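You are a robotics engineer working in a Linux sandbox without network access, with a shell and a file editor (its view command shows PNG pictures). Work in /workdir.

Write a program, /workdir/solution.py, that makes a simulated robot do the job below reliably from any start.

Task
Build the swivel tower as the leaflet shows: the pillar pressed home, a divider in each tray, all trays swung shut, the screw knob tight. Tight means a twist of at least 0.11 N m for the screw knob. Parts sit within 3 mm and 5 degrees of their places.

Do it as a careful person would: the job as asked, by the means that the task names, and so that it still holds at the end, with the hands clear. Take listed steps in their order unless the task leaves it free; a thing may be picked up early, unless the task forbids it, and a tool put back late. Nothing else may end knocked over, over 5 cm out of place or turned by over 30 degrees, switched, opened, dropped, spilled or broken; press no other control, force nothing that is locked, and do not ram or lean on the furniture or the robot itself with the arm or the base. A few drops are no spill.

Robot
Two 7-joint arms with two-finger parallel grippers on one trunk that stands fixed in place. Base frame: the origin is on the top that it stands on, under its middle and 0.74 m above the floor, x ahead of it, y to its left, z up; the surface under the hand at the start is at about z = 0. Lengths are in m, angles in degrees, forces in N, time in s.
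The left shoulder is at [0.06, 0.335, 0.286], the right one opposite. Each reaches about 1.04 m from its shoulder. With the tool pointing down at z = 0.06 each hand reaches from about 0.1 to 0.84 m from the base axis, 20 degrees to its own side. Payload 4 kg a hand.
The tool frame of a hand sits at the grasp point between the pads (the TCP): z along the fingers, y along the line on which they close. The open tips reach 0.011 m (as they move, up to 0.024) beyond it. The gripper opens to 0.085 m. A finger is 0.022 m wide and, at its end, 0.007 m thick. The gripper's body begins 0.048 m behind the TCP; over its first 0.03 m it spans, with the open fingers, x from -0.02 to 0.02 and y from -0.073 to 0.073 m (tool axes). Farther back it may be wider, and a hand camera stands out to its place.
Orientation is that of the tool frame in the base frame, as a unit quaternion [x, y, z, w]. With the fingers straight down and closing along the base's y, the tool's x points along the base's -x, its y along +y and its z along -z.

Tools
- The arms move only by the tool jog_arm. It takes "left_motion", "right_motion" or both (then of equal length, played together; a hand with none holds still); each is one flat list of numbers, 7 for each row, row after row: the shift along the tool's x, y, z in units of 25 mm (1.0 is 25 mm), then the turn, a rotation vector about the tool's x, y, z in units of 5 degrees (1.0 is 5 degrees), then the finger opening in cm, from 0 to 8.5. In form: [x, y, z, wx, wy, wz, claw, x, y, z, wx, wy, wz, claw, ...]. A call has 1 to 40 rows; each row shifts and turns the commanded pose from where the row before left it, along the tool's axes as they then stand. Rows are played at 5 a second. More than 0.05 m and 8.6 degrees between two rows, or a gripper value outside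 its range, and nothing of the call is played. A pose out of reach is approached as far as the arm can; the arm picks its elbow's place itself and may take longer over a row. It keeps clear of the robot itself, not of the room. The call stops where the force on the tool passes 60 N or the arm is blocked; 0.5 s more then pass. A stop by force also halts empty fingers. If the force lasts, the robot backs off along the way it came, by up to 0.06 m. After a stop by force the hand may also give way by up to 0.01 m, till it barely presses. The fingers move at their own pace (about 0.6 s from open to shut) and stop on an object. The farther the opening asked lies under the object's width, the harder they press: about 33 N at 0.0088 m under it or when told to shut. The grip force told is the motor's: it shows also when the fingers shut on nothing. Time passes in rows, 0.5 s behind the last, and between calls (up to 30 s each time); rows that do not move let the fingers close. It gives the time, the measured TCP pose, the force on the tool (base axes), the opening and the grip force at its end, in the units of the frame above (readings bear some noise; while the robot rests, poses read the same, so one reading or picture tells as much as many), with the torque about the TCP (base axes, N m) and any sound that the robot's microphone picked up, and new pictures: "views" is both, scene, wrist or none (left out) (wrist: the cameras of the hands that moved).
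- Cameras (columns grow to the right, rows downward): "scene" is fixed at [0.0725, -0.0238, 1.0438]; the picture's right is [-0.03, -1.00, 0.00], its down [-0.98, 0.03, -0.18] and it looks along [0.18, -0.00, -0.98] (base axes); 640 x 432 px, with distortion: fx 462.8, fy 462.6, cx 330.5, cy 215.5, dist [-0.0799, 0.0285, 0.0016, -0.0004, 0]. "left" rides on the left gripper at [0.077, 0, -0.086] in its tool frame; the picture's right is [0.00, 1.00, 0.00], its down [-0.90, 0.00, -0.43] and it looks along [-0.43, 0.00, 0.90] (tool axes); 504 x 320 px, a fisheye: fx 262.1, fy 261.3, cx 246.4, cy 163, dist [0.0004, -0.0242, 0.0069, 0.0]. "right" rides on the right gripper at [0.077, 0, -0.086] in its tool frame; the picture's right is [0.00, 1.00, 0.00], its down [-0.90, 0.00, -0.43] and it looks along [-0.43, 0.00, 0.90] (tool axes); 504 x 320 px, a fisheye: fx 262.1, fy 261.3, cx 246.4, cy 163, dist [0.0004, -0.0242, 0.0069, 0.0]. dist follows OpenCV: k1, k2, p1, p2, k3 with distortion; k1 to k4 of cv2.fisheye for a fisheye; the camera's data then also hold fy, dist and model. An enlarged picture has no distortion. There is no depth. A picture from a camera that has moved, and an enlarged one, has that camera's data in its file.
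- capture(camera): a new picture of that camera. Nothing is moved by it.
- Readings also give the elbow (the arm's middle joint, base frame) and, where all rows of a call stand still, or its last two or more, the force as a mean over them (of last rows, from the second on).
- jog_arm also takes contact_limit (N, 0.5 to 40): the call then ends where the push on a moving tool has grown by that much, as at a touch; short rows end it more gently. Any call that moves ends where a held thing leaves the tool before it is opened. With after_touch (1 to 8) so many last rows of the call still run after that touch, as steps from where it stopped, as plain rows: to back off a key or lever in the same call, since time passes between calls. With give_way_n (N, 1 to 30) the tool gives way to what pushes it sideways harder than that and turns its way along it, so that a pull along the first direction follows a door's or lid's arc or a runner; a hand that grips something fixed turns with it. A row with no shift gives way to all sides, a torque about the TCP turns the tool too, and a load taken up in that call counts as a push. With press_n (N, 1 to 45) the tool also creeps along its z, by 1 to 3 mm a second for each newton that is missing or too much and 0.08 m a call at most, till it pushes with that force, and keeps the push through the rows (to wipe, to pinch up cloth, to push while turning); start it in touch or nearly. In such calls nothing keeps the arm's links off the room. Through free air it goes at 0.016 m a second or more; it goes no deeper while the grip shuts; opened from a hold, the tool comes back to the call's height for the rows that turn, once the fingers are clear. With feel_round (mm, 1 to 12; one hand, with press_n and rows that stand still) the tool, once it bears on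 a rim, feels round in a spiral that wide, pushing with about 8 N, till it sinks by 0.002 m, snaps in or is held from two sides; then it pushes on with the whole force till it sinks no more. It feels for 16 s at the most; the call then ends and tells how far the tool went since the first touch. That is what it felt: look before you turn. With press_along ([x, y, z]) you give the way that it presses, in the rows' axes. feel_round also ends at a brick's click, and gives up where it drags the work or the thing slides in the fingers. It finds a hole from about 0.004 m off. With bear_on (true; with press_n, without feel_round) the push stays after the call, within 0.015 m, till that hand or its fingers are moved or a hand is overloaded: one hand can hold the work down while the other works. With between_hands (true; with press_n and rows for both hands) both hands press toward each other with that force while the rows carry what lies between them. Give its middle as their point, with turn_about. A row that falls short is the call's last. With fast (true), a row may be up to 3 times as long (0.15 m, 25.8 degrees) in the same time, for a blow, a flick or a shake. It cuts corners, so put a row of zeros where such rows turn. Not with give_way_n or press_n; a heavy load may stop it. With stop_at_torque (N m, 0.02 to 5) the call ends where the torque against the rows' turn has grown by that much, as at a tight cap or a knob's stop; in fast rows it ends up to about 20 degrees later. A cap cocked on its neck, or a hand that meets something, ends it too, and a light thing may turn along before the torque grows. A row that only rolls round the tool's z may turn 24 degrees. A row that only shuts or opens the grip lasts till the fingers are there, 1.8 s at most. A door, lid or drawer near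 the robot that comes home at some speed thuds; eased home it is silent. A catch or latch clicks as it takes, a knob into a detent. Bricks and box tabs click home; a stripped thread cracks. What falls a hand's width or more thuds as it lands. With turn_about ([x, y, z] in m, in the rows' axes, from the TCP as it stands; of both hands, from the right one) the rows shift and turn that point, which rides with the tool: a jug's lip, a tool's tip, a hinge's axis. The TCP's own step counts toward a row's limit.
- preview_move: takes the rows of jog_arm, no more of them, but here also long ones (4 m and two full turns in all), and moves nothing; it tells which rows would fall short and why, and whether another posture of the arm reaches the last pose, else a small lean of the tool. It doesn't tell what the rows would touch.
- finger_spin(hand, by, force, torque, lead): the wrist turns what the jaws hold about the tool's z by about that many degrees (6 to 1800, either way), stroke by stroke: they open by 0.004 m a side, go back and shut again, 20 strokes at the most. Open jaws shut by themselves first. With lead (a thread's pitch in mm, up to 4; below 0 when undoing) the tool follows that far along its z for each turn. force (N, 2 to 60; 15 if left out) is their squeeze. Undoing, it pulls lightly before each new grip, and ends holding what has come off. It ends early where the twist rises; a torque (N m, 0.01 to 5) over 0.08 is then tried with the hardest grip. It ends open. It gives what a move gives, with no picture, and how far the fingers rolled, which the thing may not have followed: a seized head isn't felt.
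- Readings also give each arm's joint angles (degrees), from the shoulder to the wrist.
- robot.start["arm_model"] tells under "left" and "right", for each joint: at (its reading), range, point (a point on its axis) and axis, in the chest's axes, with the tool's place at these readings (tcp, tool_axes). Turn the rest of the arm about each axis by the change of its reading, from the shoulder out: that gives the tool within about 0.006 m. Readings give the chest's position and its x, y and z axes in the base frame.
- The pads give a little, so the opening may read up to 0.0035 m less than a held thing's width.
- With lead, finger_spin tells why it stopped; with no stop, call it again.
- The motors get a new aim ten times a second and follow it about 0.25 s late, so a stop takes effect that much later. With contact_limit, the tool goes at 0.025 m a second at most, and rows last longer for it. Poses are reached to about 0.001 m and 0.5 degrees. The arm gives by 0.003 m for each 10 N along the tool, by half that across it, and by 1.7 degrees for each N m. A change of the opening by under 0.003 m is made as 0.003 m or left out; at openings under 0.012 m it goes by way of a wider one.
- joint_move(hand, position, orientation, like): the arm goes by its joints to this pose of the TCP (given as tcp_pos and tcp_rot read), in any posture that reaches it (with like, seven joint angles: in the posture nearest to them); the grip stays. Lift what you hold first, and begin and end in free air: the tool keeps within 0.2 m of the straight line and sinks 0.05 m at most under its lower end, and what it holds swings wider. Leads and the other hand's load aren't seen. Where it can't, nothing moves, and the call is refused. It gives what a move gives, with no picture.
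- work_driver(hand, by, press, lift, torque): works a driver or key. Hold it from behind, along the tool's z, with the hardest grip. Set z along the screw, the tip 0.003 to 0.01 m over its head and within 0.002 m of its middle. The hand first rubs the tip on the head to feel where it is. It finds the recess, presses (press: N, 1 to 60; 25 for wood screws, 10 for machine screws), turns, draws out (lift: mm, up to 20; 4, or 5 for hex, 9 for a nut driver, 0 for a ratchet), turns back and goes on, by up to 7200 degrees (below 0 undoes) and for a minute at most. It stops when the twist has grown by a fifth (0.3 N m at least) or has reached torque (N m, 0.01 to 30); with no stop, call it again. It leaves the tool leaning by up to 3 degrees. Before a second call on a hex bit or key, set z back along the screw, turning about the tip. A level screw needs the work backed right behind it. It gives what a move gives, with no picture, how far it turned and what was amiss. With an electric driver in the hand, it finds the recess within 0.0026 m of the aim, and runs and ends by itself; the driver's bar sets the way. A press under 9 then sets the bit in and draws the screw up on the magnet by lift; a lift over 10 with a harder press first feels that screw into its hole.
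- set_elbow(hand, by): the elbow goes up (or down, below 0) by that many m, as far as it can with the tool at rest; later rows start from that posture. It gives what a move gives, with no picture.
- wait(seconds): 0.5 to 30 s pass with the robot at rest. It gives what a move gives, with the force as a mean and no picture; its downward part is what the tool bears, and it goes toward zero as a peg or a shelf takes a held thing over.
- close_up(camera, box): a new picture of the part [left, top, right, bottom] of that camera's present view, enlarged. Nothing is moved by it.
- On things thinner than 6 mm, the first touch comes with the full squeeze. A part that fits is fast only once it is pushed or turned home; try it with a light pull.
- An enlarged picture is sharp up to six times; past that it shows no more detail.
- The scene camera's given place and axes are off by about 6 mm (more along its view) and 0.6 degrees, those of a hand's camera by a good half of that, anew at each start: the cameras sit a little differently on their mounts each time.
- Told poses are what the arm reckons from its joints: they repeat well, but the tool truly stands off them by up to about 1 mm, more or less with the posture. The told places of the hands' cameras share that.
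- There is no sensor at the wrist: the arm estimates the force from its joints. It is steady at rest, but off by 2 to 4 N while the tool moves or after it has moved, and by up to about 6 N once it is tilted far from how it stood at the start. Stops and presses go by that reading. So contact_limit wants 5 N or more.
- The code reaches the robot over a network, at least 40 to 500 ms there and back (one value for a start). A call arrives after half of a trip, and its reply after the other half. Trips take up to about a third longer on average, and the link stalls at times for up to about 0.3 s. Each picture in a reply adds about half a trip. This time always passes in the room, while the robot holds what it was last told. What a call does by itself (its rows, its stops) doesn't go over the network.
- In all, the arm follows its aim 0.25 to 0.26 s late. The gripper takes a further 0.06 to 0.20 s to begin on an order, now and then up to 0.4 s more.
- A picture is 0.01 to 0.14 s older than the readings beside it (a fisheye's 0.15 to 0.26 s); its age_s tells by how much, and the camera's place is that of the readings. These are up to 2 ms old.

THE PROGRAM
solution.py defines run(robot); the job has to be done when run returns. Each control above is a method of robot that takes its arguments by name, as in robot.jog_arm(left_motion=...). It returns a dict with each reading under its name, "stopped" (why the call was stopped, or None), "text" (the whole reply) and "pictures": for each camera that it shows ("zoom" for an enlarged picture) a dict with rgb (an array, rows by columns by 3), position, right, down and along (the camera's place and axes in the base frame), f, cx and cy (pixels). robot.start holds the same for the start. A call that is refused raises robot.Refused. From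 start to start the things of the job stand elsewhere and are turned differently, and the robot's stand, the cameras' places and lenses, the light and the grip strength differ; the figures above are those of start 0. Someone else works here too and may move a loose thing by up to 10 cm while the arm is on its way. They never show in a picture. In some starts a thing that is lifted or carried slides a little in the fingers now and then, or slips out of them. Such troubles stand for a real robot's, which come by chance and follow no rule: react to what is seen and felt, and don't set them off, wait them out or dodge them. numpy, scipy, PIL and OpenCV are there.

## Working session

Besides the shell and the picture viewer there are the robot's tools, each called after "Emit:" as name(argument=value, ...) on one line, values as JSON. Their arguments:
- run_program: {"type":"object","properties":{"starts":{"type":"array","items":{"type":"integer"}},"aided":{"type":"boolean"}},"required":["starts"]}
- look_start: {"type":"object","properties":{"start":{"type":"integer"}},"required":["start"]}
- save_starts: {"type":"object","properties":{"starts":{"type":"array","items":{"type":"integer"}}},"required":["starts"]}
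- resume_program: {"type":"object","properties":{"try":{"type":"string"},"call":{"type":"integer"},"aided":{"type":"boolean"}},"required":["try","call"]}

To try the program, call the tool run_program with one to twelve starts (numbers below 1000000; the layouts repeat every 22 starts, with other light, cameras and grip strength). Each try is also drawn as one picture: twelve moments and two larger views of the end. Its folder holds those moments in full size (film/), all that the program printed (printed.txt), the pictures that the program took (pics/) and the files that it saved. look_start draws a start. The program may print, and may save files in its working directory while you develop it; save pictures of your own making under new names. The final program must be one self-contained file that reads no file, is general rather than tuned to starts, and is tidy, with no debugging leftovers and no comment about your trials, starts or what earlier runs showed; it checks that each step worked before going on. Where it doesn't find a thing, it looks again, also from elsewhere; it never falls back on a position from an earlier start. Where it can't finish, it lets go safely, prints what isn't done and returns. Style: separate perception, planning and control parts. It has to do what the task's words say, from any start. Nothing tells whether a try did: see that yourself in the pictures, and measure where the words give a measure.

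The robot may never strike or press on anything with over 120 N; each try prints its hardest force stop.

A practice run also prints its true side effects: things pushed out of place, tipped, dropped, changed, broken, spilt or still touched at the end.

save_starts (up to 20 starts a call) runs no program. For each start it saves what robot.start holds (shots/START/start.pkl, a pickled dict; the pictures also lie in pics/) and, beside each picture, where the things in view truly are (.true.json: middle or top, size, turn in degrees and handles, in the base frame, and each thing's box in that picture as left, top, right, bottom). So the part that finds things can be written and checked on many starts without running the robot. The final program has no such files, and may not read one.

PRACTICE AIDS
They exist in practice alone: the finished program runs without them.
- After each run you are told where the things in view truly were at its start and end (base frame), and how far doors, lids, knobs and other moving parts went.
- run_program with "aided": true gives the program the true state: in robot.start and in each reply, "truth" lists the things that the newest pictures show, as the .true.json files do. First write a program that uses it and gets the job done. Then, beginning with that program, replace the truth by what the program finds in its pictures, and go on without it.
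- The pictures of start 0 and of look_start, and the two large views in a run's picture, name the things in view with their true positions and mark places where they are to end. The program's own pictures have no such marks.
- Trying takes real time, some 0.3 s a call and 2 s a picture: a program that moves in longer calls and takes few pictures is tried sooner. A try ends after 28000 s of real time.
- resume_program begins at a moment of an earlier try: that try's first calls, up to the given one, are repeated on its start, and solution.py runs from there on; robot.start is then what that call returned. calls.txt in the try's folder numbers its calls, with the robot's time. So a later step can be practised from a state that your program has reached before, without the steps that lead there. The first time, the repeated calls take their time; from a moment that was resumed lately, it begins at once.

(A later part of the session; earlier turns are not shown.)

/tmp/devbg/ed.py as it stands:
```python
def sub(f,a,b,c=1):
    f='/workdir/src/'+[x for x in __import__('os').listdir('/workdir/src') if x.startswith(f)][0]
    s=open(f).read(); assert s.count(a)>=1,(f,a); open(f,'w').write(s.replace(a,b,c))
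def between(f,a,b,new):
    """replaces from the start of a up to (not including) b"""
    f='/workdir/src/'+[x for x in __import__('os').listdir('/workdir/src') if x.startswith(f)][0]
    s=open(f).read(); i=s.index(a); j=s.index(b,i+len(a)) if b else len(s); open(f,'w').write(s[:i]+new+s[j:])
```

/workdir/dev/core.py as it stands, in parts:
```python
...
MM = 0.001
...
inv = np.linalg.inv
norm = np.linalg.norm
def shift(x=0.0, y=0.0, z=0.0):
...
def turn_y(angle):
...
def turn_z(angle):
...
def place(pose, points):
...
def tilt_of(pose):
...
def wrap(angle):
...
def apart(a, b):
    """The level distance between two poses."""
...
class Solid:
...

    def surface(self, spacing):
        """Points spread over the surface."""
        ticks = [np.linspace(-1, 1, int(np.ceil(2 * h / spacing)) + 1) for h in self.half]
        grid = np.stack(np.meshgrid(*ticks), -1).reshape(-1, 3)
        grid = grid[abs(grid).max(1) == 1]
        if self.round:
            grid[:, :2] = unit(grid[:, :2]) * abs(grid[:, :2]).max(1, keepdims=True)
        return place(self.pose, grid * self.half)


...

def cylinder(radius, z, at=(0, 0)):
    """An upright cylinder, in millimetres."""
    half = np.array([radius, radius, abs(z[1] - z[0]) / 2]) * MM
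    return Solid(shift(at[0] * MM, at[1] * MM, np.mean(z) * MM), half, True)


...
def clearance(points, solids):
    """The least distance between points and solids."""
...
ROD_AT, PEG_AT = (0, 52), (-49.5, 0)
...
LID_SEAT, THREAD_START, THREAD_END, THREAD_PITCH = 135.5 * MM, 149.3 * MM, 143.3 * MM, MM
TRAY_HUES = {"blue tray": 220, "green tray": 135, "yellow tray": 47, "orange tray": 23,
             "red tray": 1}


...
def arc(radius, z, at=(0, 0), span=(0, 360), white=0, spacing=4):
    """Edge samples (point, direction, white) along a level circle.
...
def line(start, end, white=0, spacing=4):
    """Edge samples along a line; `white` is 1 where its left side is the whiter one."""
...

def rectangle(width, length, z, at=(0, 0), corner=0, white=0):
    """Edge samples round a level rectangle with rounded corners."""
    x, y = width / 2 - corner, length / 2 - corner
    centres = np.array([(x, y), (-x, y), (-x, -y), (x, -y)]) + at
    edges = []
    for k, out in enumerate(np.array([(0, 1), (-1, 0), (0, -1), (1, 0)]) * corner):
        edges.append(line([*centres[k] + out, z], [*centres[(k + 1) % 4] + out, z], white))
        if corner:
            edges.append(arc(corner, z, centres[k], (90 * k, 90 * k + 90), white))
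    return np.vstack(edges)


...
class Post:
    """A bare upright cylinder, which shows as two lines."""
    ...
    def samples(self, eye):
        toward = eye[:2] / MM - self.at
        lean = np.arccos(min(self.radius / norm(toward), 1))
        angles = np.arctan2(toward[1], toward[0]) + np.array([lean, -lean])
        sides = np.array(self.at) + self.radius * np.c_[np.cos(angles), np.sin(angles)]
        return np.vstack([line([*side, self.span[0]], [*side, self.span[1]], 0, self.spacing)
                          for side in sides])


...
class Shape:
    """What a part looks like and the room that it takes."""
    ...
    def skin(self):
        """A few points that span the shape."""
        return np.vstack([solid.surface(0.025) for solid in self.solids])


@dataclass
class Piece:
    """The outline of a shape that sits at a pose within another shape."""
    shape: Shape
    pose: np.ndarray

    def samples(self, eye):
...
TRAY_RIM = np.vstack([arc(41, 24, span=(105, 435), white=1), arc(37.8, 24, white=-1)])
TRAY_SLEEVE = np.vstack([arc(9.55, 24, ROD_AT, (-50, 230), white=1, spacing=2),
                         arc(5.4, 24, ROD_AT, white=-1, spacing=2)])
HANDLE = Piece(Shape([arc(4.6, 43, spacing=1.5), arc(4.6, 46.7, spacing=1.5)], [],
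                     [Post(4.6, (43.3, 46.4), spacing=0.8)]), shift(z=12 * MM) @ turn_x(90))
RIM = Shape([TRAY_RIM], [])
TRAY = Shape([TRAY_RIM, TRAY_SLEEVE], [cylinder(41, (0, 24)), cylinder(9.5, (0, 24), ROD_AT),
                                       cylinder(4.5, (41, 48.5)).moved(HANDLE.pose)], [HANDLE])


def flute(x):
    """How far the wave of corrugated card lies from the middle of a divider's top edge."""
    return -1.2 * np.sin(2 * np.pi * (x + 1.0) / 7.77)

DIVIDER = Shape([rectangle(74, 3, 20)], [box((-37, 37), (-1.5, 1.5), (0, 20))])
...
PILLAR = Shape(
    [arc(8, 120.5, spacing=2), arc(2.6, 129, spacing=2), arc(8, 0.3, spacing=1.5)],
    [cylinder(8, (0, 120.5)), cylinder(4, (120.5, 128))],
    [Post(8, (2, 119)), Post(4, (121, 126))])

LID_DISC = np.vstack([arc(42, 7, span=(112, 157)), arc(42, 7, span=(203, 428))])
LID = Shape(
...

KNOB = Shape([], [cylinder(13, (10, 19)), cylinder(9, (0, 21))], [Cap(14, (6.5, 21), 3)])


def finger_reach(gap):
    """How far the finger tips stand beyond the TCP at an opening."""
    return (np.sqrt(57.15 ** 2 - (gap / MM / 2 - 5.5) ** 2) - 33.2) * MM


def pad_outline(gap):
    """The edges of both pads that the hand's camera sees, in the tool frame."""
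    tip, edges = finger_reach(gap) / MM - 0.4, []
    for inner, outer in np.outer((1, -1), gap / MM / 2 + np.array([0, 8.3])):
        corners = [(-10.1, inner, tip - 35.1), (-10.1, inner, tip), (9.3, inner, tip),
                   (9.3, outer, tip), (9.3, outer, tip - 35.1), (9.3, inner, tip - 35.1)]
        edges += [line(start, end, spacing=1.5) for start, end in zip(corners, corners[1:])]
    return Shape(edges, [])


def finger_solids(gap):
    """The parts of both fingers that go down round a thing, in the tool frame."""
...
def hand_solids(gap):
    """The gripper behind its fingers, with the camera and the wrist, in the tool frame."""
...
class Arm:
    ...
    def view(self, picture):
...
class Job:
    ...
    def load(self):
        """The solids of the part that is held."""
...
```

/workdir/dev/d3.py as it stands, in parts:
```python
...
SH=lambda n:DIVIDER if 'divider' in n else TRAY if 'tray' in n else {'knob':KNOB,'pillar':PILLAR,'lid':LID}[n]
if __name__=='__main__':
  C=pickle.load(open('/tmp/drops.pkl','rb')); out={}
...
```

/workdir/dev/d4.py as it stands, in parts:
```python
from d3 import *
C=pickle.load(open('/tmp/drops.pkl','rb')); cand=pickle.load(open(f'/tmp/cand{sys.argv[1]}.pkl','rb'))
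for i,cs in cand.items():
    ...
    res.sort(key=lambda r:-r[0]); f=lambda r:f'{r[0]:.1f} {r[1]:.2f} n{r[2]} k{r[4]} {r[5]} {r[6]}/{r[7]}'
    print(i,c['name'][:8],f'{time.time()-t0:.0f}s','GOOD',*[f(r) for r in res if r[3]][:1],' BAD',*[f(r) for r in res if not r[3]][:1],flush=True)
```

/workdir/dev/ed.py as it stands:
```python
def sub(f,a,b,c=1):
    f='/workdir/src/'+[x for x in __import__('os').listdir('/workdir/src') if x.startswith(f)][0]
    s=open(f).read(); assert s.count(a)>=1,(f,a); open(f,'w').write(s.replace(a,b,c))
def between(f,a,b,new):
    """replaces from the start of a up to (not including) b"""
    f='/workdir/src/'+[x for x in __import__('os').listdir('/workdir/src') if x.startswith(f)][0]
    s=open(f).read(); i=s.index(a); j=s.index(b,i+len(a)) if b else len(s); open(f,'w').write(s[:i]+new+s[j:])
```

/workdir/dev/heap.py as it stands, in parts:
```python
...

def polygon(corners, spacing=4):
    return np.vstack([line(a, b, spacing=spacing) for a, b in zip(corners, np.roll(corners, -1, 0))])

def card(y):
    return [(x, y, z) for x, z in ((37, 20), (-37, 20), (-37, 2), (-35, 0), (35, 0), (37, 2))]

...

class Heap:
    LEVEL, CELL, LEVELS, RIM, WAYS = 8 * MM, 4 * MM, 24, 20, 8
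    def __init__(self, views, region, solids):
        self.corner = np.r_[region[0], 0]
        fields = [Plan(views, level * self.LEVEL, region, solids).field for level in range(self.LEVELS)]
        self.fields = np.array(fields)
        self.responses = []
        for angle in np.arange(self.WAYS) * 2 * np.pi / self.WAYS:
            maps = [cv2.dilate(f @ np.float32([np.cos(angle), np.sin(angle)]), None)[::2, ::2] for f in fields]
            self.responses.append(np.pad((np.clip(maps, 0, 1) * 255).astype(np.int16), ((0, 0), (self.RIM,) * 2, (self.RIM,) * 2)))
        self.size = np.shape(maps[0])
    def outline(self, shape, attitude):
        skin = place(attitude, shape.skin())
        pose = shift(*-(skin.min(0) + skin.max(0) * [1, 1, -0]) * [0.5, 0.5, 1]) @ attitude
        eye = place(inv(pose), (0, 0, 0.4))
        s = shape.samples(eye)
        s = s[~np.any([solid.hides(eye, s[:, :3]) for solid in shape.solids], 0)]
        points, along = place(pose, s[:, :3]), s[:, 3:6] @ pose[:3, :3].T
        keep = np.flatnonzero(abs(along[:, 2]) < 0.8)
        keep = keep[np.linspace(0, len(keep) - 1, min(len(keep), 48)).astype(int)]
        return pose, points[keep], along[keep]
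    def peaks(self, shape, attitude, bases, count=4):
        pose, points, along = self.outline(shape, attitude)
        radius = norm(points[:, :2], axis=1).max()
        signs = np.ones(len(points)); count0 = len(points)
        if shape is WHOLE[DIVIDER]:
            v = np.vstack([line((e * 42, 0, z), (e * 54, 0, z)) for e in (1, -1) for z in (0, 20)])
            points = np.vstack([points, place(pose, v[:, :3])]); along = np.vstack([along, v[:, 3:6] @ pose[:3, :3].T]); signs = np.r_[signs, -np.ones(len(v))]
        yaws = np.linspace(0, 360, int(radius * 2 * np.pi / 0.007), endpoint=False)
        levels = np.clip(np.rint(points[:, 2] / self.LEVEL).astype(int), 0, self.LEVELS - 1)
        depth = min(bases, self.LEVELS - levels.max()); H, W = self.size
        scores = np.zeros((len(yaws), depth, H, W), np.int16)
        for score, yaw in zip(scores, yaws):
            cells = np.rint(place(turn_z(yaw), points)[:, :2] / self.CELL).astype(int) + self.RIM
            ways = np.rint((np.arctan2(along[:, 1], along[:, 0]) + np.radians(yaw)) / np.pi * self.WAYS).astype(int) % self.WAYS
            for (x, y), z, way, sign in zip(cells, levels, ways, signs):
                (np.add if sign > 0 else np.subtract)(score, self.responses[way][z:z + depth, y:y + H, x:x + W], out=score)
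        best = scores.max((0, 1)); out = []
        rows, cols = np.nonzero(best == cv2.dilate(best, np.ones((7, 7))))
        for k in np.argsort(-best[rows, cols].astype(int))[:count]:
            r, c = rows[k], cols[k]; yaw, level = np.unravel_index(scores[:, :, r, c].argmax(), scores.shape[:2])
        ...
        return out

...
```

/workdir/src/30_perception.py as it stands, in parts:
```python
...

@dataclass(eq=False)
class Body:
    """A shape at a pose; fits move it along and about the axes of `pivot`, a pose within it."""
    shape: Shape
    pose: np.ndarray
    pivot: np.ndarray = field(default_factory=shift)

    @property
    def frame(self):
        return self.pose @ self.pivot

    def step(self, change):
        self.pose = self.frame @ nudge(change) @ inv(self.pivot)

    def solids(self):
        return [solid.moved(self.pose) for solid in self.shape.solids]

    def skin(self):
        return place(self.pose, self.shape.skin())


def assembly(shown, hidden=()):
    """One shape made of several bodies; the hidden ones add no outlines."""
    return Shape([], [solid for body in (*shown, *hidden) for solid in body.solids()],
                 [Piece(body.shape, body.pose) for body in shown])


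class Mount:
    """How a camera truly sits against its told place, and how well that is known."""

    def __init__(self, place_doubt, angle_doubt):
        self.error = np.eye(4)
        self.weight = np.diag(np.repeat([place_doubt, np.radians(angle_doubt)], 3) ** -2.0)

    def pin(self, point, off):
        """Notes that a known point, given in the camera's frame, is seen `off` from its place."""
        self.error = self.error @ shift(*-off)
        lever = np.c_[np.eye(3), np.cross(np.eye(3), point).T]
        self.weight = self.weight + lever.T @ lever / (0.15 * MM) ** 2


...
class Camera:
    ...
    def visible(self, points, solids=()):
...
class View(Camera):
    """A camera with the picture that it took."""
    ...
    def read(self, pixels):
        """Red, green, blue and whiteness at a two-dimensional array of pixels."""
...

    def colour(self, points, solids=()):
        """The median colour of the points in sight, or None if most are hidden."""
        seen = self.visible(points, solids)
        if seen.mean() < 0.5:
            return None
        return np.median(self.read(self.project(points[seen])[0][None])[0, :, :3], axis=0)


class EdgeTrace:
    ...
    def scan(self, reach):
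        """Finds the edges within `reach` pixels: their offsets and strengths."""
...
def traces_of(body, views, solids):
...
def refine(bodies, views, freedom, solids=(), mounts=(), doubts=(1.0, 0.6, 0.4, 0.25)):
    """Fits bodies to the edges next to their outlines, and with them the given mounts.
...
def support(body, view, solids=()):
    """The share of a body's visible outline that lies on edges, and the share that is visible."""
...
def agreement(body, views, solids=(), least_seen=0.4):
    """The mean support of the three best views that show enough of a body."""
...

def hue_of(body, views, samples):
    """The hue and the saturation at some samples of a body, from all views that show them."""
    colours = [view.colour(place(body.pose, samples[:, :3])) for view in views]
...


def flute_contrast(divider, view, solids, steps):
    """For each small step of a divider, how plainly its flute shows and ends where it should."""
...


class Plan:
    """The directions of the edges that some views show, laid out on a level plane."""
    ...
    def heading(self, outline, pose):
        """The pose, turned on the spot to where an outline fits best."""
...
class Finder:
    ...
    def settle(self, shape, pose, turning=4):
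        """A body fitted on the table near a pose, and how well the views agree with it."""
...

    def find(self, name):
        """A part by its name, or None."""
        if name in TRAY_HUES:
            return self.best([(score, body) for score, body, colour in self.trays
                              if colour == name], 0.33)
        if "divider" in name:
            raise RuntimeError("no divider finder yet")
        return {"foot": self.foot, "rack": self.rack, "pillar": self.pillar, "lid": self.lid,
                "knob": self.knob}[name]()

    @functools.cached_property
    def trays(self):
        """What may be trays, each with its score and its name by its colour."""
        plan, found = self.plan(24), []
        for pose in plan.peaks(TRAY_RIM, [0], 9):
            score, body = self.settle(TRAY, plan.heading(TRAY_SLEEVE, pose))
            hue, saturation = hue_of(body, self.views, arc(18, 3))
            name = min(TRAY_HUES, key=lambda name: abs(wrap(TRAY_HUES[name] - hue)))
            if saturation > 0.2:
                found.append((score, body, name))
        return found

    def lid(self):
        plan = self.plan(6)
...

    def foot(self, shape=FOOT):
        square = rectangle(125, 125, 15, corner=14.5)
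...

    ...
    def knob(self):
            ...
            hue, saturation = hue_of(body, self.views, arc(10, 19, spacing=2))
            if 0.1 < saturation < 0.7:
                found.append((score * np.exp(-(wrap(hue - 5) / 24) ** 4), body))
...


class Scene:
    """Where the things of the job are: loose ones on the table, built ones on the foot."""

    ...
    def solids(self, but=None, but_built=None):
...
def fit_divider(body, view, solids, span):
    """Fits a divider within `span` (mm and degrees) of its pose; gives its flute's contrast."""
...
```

```bash
cd /workdir; cp -r src /workdir/dev/src_before_rescue; cd dev; cat > /tmp/e.py <<'E'
from ed import *
# ---- geometry: tubes
between('10','@dataclass\nclass Solid:','    def surface(self','''@dataclass
class Solid:
    """A box, or a cylinder or tube along its own z, round the origin of `pose`."""
    pose: np.ndarray
    half: np.ndarray
    round: bool = False
    bore: float = 0.0

    def moved(self, pose):
        return Solid(pose @ self.pose, self.half, self.round, self.bore)

    def local(self, points):
        return (points - self.pose[:3, 3]) @ self.pose[:3, :3]

    def distance(self, points):
        """Signed distances of points from the surface."""
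        p = self.local(points)
        out = abs(p) - self.half
        if self.round:
            radius = np.hypot(p[..., 0], p[..., 1])
            aside = np.maximum(radius - self.half[0], self.bore - radius if self.bore else -1)
            out = np.stack([aside, out[..., 2]], -1)
        return norm(np.maximum(out, 0), axis=-1) + np.minimum(out.max(-1), 0)

    def hides(self, eye, points, depth=1.5 * MM):
        """Whether the sight line to each point runs through more than `depth` of the solid."""
        start = self.local(eye)
        ray = self.local(points) - start + 1e-12
        low, high = (-self.half - start) / ray, (self.half - start) / ray
        enter = np.maximum(np.minimum(low, high).max(-1), 0)
        leave = np.minimum(np.maximum(low, high).min(-1), 1)

        def within(radius):
            a, b = (ray[..., :2] ** 2).sum(-1), ray[..., :2] @ start[:2]
            root = np.sqrt(np.maximum(b * b - a * (start[:2] @ start[:2] - radius ** 2), 0))
            return np.clip((root - b) / a, enter, leave) - np.clip((-root - b) / a, enter, leave)

        share = within(self.half[0]) if self.round else leave - enter
        if self.bore:
            share -= within(self.bore)
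        return share * norm(ray, axis=-1) > depth

''')
sub('10','''def cylinder(radius, z, at=(0, 0)):
    """An upright cylinder, in millimetres."""''','''def cylinder(radius, z, at=(0, 0), bore=0):
    """An upright cylinder or tube, in millimetres."""''')
sub('10','np.mean(z) * MM), half, True)','np.mean(z) * MM), half, True, bore * MM)')
# ---- shapes
sub('20','''TRAY_HUES = {"blue tray": 220, "green tray": 135, "yellow tray": 47, "orange tray": 23,
             "red tray": 1}
''','''TRAY_HUES = {"blue tray": 220, "green tray": 135, "yellow tray": 47, "orange tray": 23,
             "red tray": 1}
''')
sub('20','''def rectangle(width''','''def polygon(corners, spacing=4):
    return np.vstack([line(*ends, spacing=spacing) for ends in zip(corners, corners[1:])])


def rectangle(width''')
sub('20','''        lean = np.arccos(min(self.radius / norm(toward), 1))''','''        lean = np.arccos(self.radius / max(norm(toward), self.radius))''')
sub('20','''        return np.vstack([solid.surface(0.025) for solid in self.solids])
''','''        return np.vstack([solid.surface(0.025) for solid in self.solids])

    def middle(self):
        skin = self.skin()
        return shift(*(skin.min(0) + skin.max(0)) / 2)

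    def extended(self, edges=(), curved=()):
        return Shape([*self.edges, *edges], self.solids, [*self.curved, *curved])
''')
between('20','TRAY = Shape(','def flute','''TRAY = Shape([TRAY_RIM, TRAY_SLEEVE],
             [cylinder(41, (0, 24), bore=37.7), cylinder(41, (0, 3)),
              cylinder(9.5, (0, 24), ROD_AT), cylinder(4.5, (41, 48.5)).moved(HANDLE.pose)],
             [HANDLE])


''')
between('20','LID_DISC =','KNOB = Shape','''
def lid_ears(z):
    return [arc(12.5, z, ROD_AT, (-5, 185), spacing=2), arc(5.4, z, ROD_AT, spacing=2),
            arc(11, z, PEG_AT, (85, 275), spacing=2), arc(4.6, z, PEG_AT, spacing=2)]


LID_DISC = np.vstack([arc(42, 7, span=(112, 157)), arc(42, 7, span=(203, 428))])
LID = Shape([LID_DISC, *lid_ears(7), arc(8.6, 24)],
            [cylinder(42, (0, 7)), cylinder(12.5, (3, 7), ROD_AT), cylinder(11, (3, 7), PEG_AT),
             cylinder(8.5, (7, 24))])

''')
sub('20','''def finger_reach(gap):''','''@dataclass
class Looks:
    """How a part looks from any side."""
    shape: Shape
    patches: np.ndarray    # samples just under the surfaces that have the part's colour
    spin: float            # the least turn about its z that leaves it the same
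    voids: tuple = ()      # samples of where its straight edges must have ended


def card_outline(corners, spacing):
    """Edge samples along some (x, z) corners on both faces of a divider."""
    return [polygon([(x, y, z) for x, z in corners], spacing) for y in (1.5, -1.5)]


CARD = ((37, 20), (-37, 20), (-37, 2), (-35, 0), (35, 0), (37, 2), (37, 20))
CUT_CORNERS = Shape([edge for end in (1, -1)
                     for edge in card_outline(((35.4 * end, 0.4), (36.6 * end, 1.6)), 0.3)],
                    DIVIDER.solids)
LOOKS = {
    PILLAR: Looks(PILLAR.extended([arc(4, 120.5, spacing=2)]),
                  np.vstack([arc(7.7, z) for z in range(20, 101, 20)]), 0),
    TRAY: Looks(TRAY.extended([arc(41, 0, span=(105, 435)), arc(5.4, 0, ROD_AT, spacing=2),
                               arc(9.5, 0, ROD_AT, (-50, 230), spacing=2)],
                              [Post(41, (0, 24)), Post(9.5, (0, 24), ROD_AT)]),
                np.vstack([arc(18, 2.7, spacing=1), arc(40.7, 12)]), 360),
    DIVIDER: Looks(Shape(card_outline(CARD, 3), DIVIDER.solids),
                   np.vstack([line((-30, y, 10), (30, y, 10)) for y in (1.1, -1.1)]), 180,
                   [line((42 * end, 0, z), (54 * end, 0, z)) for end in (1, -1) for z in (0, 20)]),
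    LID: Looks(LID.extended([arc(42, 0), *lid_ears(3)], [Post(8.5, (8, 23))]),
               np.vstack([arc(26, 6.8), arc(26, 0.2)]), 360),
    KNOB: Looks(KNOB.extended([arc(9, 0, spacing=2)], [Post(9, (0, 6), spacing=2)]),
                np.vstack([arc(12.8, 14), arc(11, 18.8), arc(11, 10.2)]), 0)}


def finger_reach(gap):''')
sub('20','''        edges += [line(start, end, spacing=1.5) for start, end in zip(corners, corners[1:])]''','''        edges.append(polygon(corners, 1.5))''')
# ---- perception
sub('30','''    def colour(self, points, solids=()):
        """The median colour of the points in sight, or None if most are hidden."""
        seen = self.visible(points, solids)
        if seen.mean() < 0.5:
            return None
''','''    def colour(self, points, solids=()):
        """The median colour of the points in sight, or None if there are too few."""
        seen = self.visible(points, solids)
        if seen.sum() < 8:
            return None
''')
between('30','def hue_of(body','def flute_contrast','''def hue_of(body, views, samples, solids=()):
    """The hue and the saturation at some samples of a body; None for both if none are in sight."""
    colours = [view.colour(place(body.pose, samples[:, :3]), solids) for view in views]
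    colours = [colour / (colour.max() + 10) for colour in colours if colour is not None]
    if not colours:
        return None, None
    hue, saturation, _ = colorsys.rgb_to_hsv(*np.median(colours, axis=0))
    return 360 * hue, saturation


def has_colour(name, hue, saturation):
    """Whether a colour suits the named part."""
    if hue is None:
        return False
    if name in TRAY_HUES:
        nearest = min(TRAY_HUES, key=lambda tray: abs(wrap(TRAY_HUES[tray] - hue)))
        return saturation > 0.2 and name == nearest
    if name == "lid":
        return 15 < hue < 50
    if name == "knob":
        return 0.1 < saturation < 0.75 and abs(wrap(hue - 5)) < 24
    return saturation < 0.2


''')
between('30','    def find(self, name):','    def foot(self','''    def find(self, name):
        """A thing by its name, or None."""
        if name in TRAY_HUES:
            return self.best([(score, body) for score, body in self.trays
                              if has_colour(name, *hue_of(body, self.views, arc(18, 3)))], 0.33)
        return {"foot": self.foot, "rack": self.rack, "pillar": self.pillar, "lid": self.lid,
                "knob": self.knob}[name]()

    @functools.cached_property
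    def trays(self):
        """What may be trays, each with its score."""
        plan = self.plan(24)
        return [self.settle(TRAY, plan.heading(TRAY_SLEEVE, pose))
                for pose in plan.peaks(TRAY_RIM, [0], 9)]

    def lid(self):
        plan = self.plan(6)
        found = [self.settle(LID, plan.heading(np.vstack(LID.edges[:-1]), pose))
                 for pose in plan.peaks(arc(42, 7), [0], 9)]
        return self.best([(score, body) for score, body in found
                          if has_colour("lid", *hue_of(body, self.views, arc(26, 7)))], 0.55)

''')
sub('30','''            if 0.1 < saturation < 0.7:''','''            if has_colour("knob", hue, saturation):''')
sub('30','''class Scene:''','''class Heap:
    """The edges that some views show at all heights of a region, to find a fallen part in."""
    CELL, LEVEL, LEVELS, BORDER, WAYS = 2 * Plan.CELL, 8 * MM, 24, 20, 8

    def __init__(self, views, region, solids):
        self.views, self.solids, self.corner = views, solids, np.r_[region[0], 0]
        fields = [Plan(views, level * self.LEVEL, region, solids).field
                  for level in range(self.LEVELS)]
        self.edges = []    # for each direction, the strength of the edges by level, y and x
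        for angle in np.arange(self.WAYS) * 2 * np.pi / self.WAYS:
            along = np.float32([np.cos(angle), np.sin(angle)])
            maps = np.clip([cv2.dilate(field @ along, None)[::2, ::2] for field in fields], 0, 1)
            self.edges.append(np.pad(np.int16(255 * maps), ((0, 0), *[[self.BORDER] * 2] * 2)))

    @staticmethod
    def attitudes(looks):
        """Poses on the table that bring each side of a part to the top."""
        for tilt in range(0, 91 if looks.spin == 180 else 181, 18):
            count = max(1, 2 * round(looks.spin * np.sin(np.radians(tilt)) / 40))
            for spin in np.arange(count) * looks.spin / count:
                pose = turn_y(tilt) @ turn_z(spin) @ inv(looks.shape.middle())
                yield shift(z=-place(pose, looks.shape.skin())[:, 2].min()) @ pose

    def peaks(self, looks, attitude, top):
        """The best scores and poses of a part in one attitude that rests no higher than `top`."""
        eye = place(inv(attitude), (0, 0, 0.4))
        samples = looks.shape.samples(eye)
        samples = samples[~np.any([s.hides(eye, samples[:, :3]) for s in looks.shape.solids], 0)
                          & (abs(samples[:, 3:6] @ attitude[2, :3]) < 0.8)]
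        count = min(len(samples), 48)
        samples = np.vstack([samples[np.arange(count) * len(samples) // count], *looks.voids])
        points, along = place(attitude, samples[:, :3]), samples[:, 3:6] @ attitude[:3, :3].T
        levels = np.rint(points[:, 2] / self.LEVEL).astype(int).clip(0)
        yaws = np.linspace(0, 360, int(900 * norm(points[:, :2], axis=1).max()), endpoint=False)
        size = np.array(self.edges[0].shape) - [levels.max(), 2 * self.BORDER, 2 * self.BORDER]
        size[0] = min(size[0], top / self.LEVEL + 2)
        scores = np.zeros((len(yaws), *size), np.int16)
        for score, yaw in zip(scores, yaws):
            cells = np.rint(place(turn_z(yaw), points) / self.CELL).astype(int) + self.BORDER
            ways = (np.arctan2(along[:, 1], along[:, 0]) / np.pi + yaw / 180) * self.WAYS
            for k, ((x, y, _), z, way) in enumerate(zip(cells, levels, ways)):
                edges = self.edges[round(way) % self.WAYS]
                edges = edges[z:z + size[0], y:y + size[1], x:x + size[2]]
                score += edges if k < count else -edges
        best = scores.max((0, 1))
        tops = np.argwhere(best == cv2.dilate(best, np.ones((7, 7))))
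        for y, x in tops[np.argsort(-best[tuple(tops.T)])[:5]]:
            yaw, z = np.unravel_index(scores[..., y, x].argmax(), scores.shape[:2])
            spot = self.corner + [x * self.CELL, y * self.CELL, z * self.LEVEL]
            yield best[y, x] / count, shift(*spot) @ turn_z(yaws[yaw]) @ attitude

    def guesses(self, name, shape, top, known):
        """Where a part may lie, the likeliest first; `known` are the places of its like."""
        looks, pivot, bodies = LOOKS[shape], shape.middle(), []
        peaks = [peak for pose in self.attitudes(looks) for peak in self.peaks(looks, pose, top)]
        for _, pose in sorted(peaks, key=lambda peak: -peak[0]):
            body = Body(looks.shape, pose, pivot)
            if (len(bodies) < 50 and rests(body, self.solids, 10 * MM)
                    and all(norm((body.frame - other @ pivot)[:3, 3]) > 0.012 for other in known)
                    and shows_colour(name, body, looks, self.views, self.solids)):
                refine([body], self.views, (5, 5, 5, 10, 10, 10), self.solids,
                       doubts=(3, 2, 1.2, 0.7, 0.4))
                bodies.append(body)
        return sorted((body for body in bodies if rests(body, self.solids, 6 * MM)),
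                      key=lambda body: -evidence(body, self.views, self.solids))


def rests(body, solids, leeway):
    """Whether a body lies on the table or on some solids, give or take a leeway."""
    points = np.vstack([solid.surface(8 * MM) for solid in body.solids()])
    lowest = points[:, 2].min()
    return lowest > -leeway and min(lowest, clearance(points, solids)) < leeway


def shows_colour(name, body, looks, views, solids):
    """Whether a body has its part's colour; one that is seen edge on is given the benefit."""
    hue, saturation = hue_of(body, views, looks.patches, [*solids, *body.solids()])
    return hue is None or has_colour(name, hue, saturation)


def evidence(body, views, solids):
    """How surely views show a body: the more of its outline they bear out, the surer."""
    found = [np.zeros(1)]
    for trace in traces_of(body, views, solids):
        blur = trace.blur(0.4 * MM)
        trace.scan(2 * blur.max())
        found.append(trace.nearest(blur)[1] - 0.35)
    found = np.concatenate(found)
    return found.sum() / np.sqrt(len(found))


class Scene:''')
s=open('/workdir/src/30_perception.py').read()
s+='''

def fit_stray(name, shape, poses, close, others, solids):
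    """Fits a part that lies anyhow, from the best of some poses; gives it, or None.

    It must show plainly in the close view; the other views tell how far it is from that.
    """
    looks, views = LOOKS[shape], [close, *others]
    guesses = [Body(looks.shape, pose, shape.middle()) for pose in poses]
    for guess in guesses:
        freedom = (4, 4, 4, 6, 6, 6) if others else (2, 2, 2, 3, 3, 3)
        refine([guess], views, freedom, solids, doubts=(2, 1.4, 1, 0.7, 0.5, 0.3))
    body = max(guesses, key=lambda guess: evidence(guess, views, solids))
    seen = agreement(body, [close], solids, 0.12) > 0.45
    if shape is DIVIDER:
        flips = [body.frame @ turn_y(angle) @ inv(body.pivot) for angle in (0, 180)]
        if abs(body.pose[2, 2]) < 0.8:
            body.pose = max(flips, key=lambda pose: support(Body(CUT_CORNERS, pose), close)[0])
        else:
            body.pose = max(flips, key=lambda pose: pose[2, 2])
            seen = fit_divider(Body(DIVIDER, body.pose), close, solids, (4, 1.8, 0, 0, 0, 1.6)) > 0.2
    if seen and shows_colour(name, body, looks, [close], solids):
        return Body(shape, body.pose)
    return None
'''
open('/workdir/src/30_perception.py','w').write(s)
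E
PYTHONPATH=. python3 /tmp/e.py; cd ..; ./build.sh dev/rec.py; cd dev
cat > d5.py <<'E'
from util import *; import core
def views_of(c):
    vs=[]
    for p,e,w,pose,gap in c['views']:
        m=Mount(1,1); m.error,m.weight=e,w; vs.append(View(p,m,[s.moved(pose) for s in hand_solids(gap)+finger_solids(gap)]))
    return vs
def solids_of(c): return [s for pose,n in c['known'].values() for s in Body(getattr(core,n),pose).solids()]
def err(c,shape,pose):
    m=(pose@shape.middle())[:3,3]; t=min(c['truth'],key=lambda t:norm(m-t['centre'])); return (m-t['centre'])/MM,t['tilt']
SH=lambda n:DIVIDER if 'divider' in n else TRAY if 'tray' in n else {'knob':KNOB,'pillar':PILLAR,'lid':LID}[n]
if __name__=='__main__':
  C=pickle.load(open('/tmp/drops.pkl','rb'))
  for i in eval(sys.argv[1]):
    c=C[i]; t0=time.time(); vs=views_of(c); so=solids_of(c); sh=SH(c['name']); p=c['at'][:2]
    G=Heap(vs,[p-0.19,p+0.19],so).guesses(c['name'],sh,0.039,[P for P,n in c['known'].values() if getattr(core,n) is sh])
    L=[]; spots=[]
    for b in G:
        e,t=err(c,sh,b.pose); tl=tilt_of(b.pose); ok=norm(e)<8 and (abs(tl-t)<14 or (sh is DIVIDER and abs(180-tl-t)<14))
        new=all(apart(b.frame,s)>0.02 for s in spots); spots+=[b.frame]*new
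        if ok and not any('*' in l for l in L) or new and len(spots)<4: L.append(f"{'*' if ok else ''}{len(spots)}:{evidence(b,vs,so):.1f}{e.round().astype(int).tolist()}{tl:.0f}/{t}".replace(' ',''))
    print(i,c['name'][:8],len(G),f'{time.time()-t0:.0f}s',*L,flush=True)
E
export OMP_NUM_THREADS=1; python3 d5.py 'range(0,30,2)' > /tmp/a.txt & python3 d5.py 'range(1,30,2)' > /tmp/b.txt; wait; cat /tmp/a.txt /tmp/b.txt | sort -n
```

```text
0 divider  36 11s 1:2.7[5,-64,-15]51/0 *2:1.5[-1,0,6]12/0 3:0.8[36,48,-15]6/0
1 knob 18 6s 1:2.0[-160,330,2]179/180 2:1.5[-3,2,-1]34/180 *2:0.2[-2,7,0]169/180 3:-0.5[-73,329,30]159/180
2 divider  40 12s *1:3.8[-2,0,0]88/90 2:2.9[-29,-35,-14]57/90 3:2.9[19,-15,-15]60/90
3 pillar 13 6s *1:5.1[-1,1,0]0/0 2:0.3[-11,19,-5]161/0 3:-1.8[177,-129,-50]101/0
4 divider  39 10s *1:6.4[-1,1,0]100/99 2:3.3[0,37,-8]52/90 *3:3.2[-2,0,-1]89/90
5 lid 41 21s *1:5.5[-4,-1,-3]12/12 2:1.2[-27,159,-30]163/12 3:-1.0[154,157,-14]163/12
6 divider  44 7s *1:8.9[-1,0,-1]88/90 *2:6.9[-1,1,0]99/99 3:4.4[154,-84,4]47/90
7 blue tra 25 18s *1:5.3[-3,0,-1]90/90 2:0.8[119,48,-20]173/90 3:-1.7[103,187,-13]166/90
8 green tr 48 22s *1:9.4[-2,0,-1]1/0 2:-0.7[25,-61,1]173/0 3:-4.6[64,-127,-5]163/0
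9 yellow t 46 14s *1:9.3[-1,2,-1]34/34 2:-1.1[-51,87,-11]160/34 3:-3.1[161,-124,16]90/34
10 red tray 47 16s *1:9.2[0,0,-1]32/33 2:0.5[80,-107,-35]177/33 3:-0.2[26,133,-16]153/33
11 divider  39 9s 1:3.5[170,-115,21]82/0 2:2.5[-14,69,-16]5/0 3:2.4[-7,42,-21]10/0
12 knob 16 4s 1:5.7[0,0,-2]14/0 2:3.9[84,169,-12]170/0 3:2.6[-96,-166,-13]130/0
13 divider  39 12s *1:7.7[-1,1,-1]86/87 2:2.8[-71,-21,-16]51/0 3:0.7[-135,-130,9]78/0
14 pillar 17 4s *1:5.4[-1,0,-1]0/0 2:-0.3[-20,6,-5]162/0 3:-1.8[64,65,-66]89/0
15 lid 46 23s *1:7.6[-2,-2,-2]20/20 2:3.5[-26,-3,-10]161/20 3:-1.7[-44,-63,11]107/20
16 divider  43 7s *1:6.0[0,0,-2]114/115 *2:3.8[-1,0,1]92/90 3:1.7[42,-56,3]69/90
17 blue tra 34 23s *1:8.9[1,0,-1]15/16 2:-3.8[125,-142,62]108/16 3:-4.7[73,-123,21]92/16
18 green tr 40 22s *1:10.2[0,0,-1]17/17 2:8.9[84,111,-12]178/17 3:-2.6[98,-57,1]166/17
19 yellow t 41 19s *1:10.5[-2,2,-1]15/15 2:1.4[-89,-22,-6]167/15 3:0.0[-110,135,-16]175/15
20 red tray 41 20s *1:4.5[0,1,-6]11/14 2:3.1[29,-93,-26]177/14 3:1.2[-89,43,-23]169/14
21 divider  39 10s *1:3.5[1,0,0]11/0 2:2.2[4,-46,-18]54/0 3:1.5[39,5,-20]8/0
22 knob 6 4s 1:1.4[153,-133,7]162/0 *2:0.5[1,0,-2]9/0
23 divider  34 11s 1:3.6[14,-33,-4]65/90 2:3.2[41,5,-5]65/90 *3:0.6[0,0,5]97/90
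24 pillar 16 6s *1:5.8[0,0,1]86/86 2:1.6[27,5,3]84/86 3:-0.6[-123,118,11]112/86
25 divider  39 9s 1:3.2[136,8,-11]58/90 2:2.8[87,-2,-10]129/90 3:-0.1[146,-151,24]56/90
26 divider  36 11s 1:3.7[93,-2,-8]64/90 2:2.7[132,-128,25]33/0 3:2.6[8,-1,-5]32/90
27 blue tra 47 20s *1:5.1[1,2,0]20/20 2:-3.7[170,-154,0]144/20
28 yellow t 47 23s *1:4.7[-1,1,1]39/39 2:-1.4[-80,-15,-10]173/39
29 red tray 30 22s *1:6.6[-1,0,0]4/0 2:-2.7[-189,118,22]145/0 3:-3.3[-55,-124,23]163/0
```

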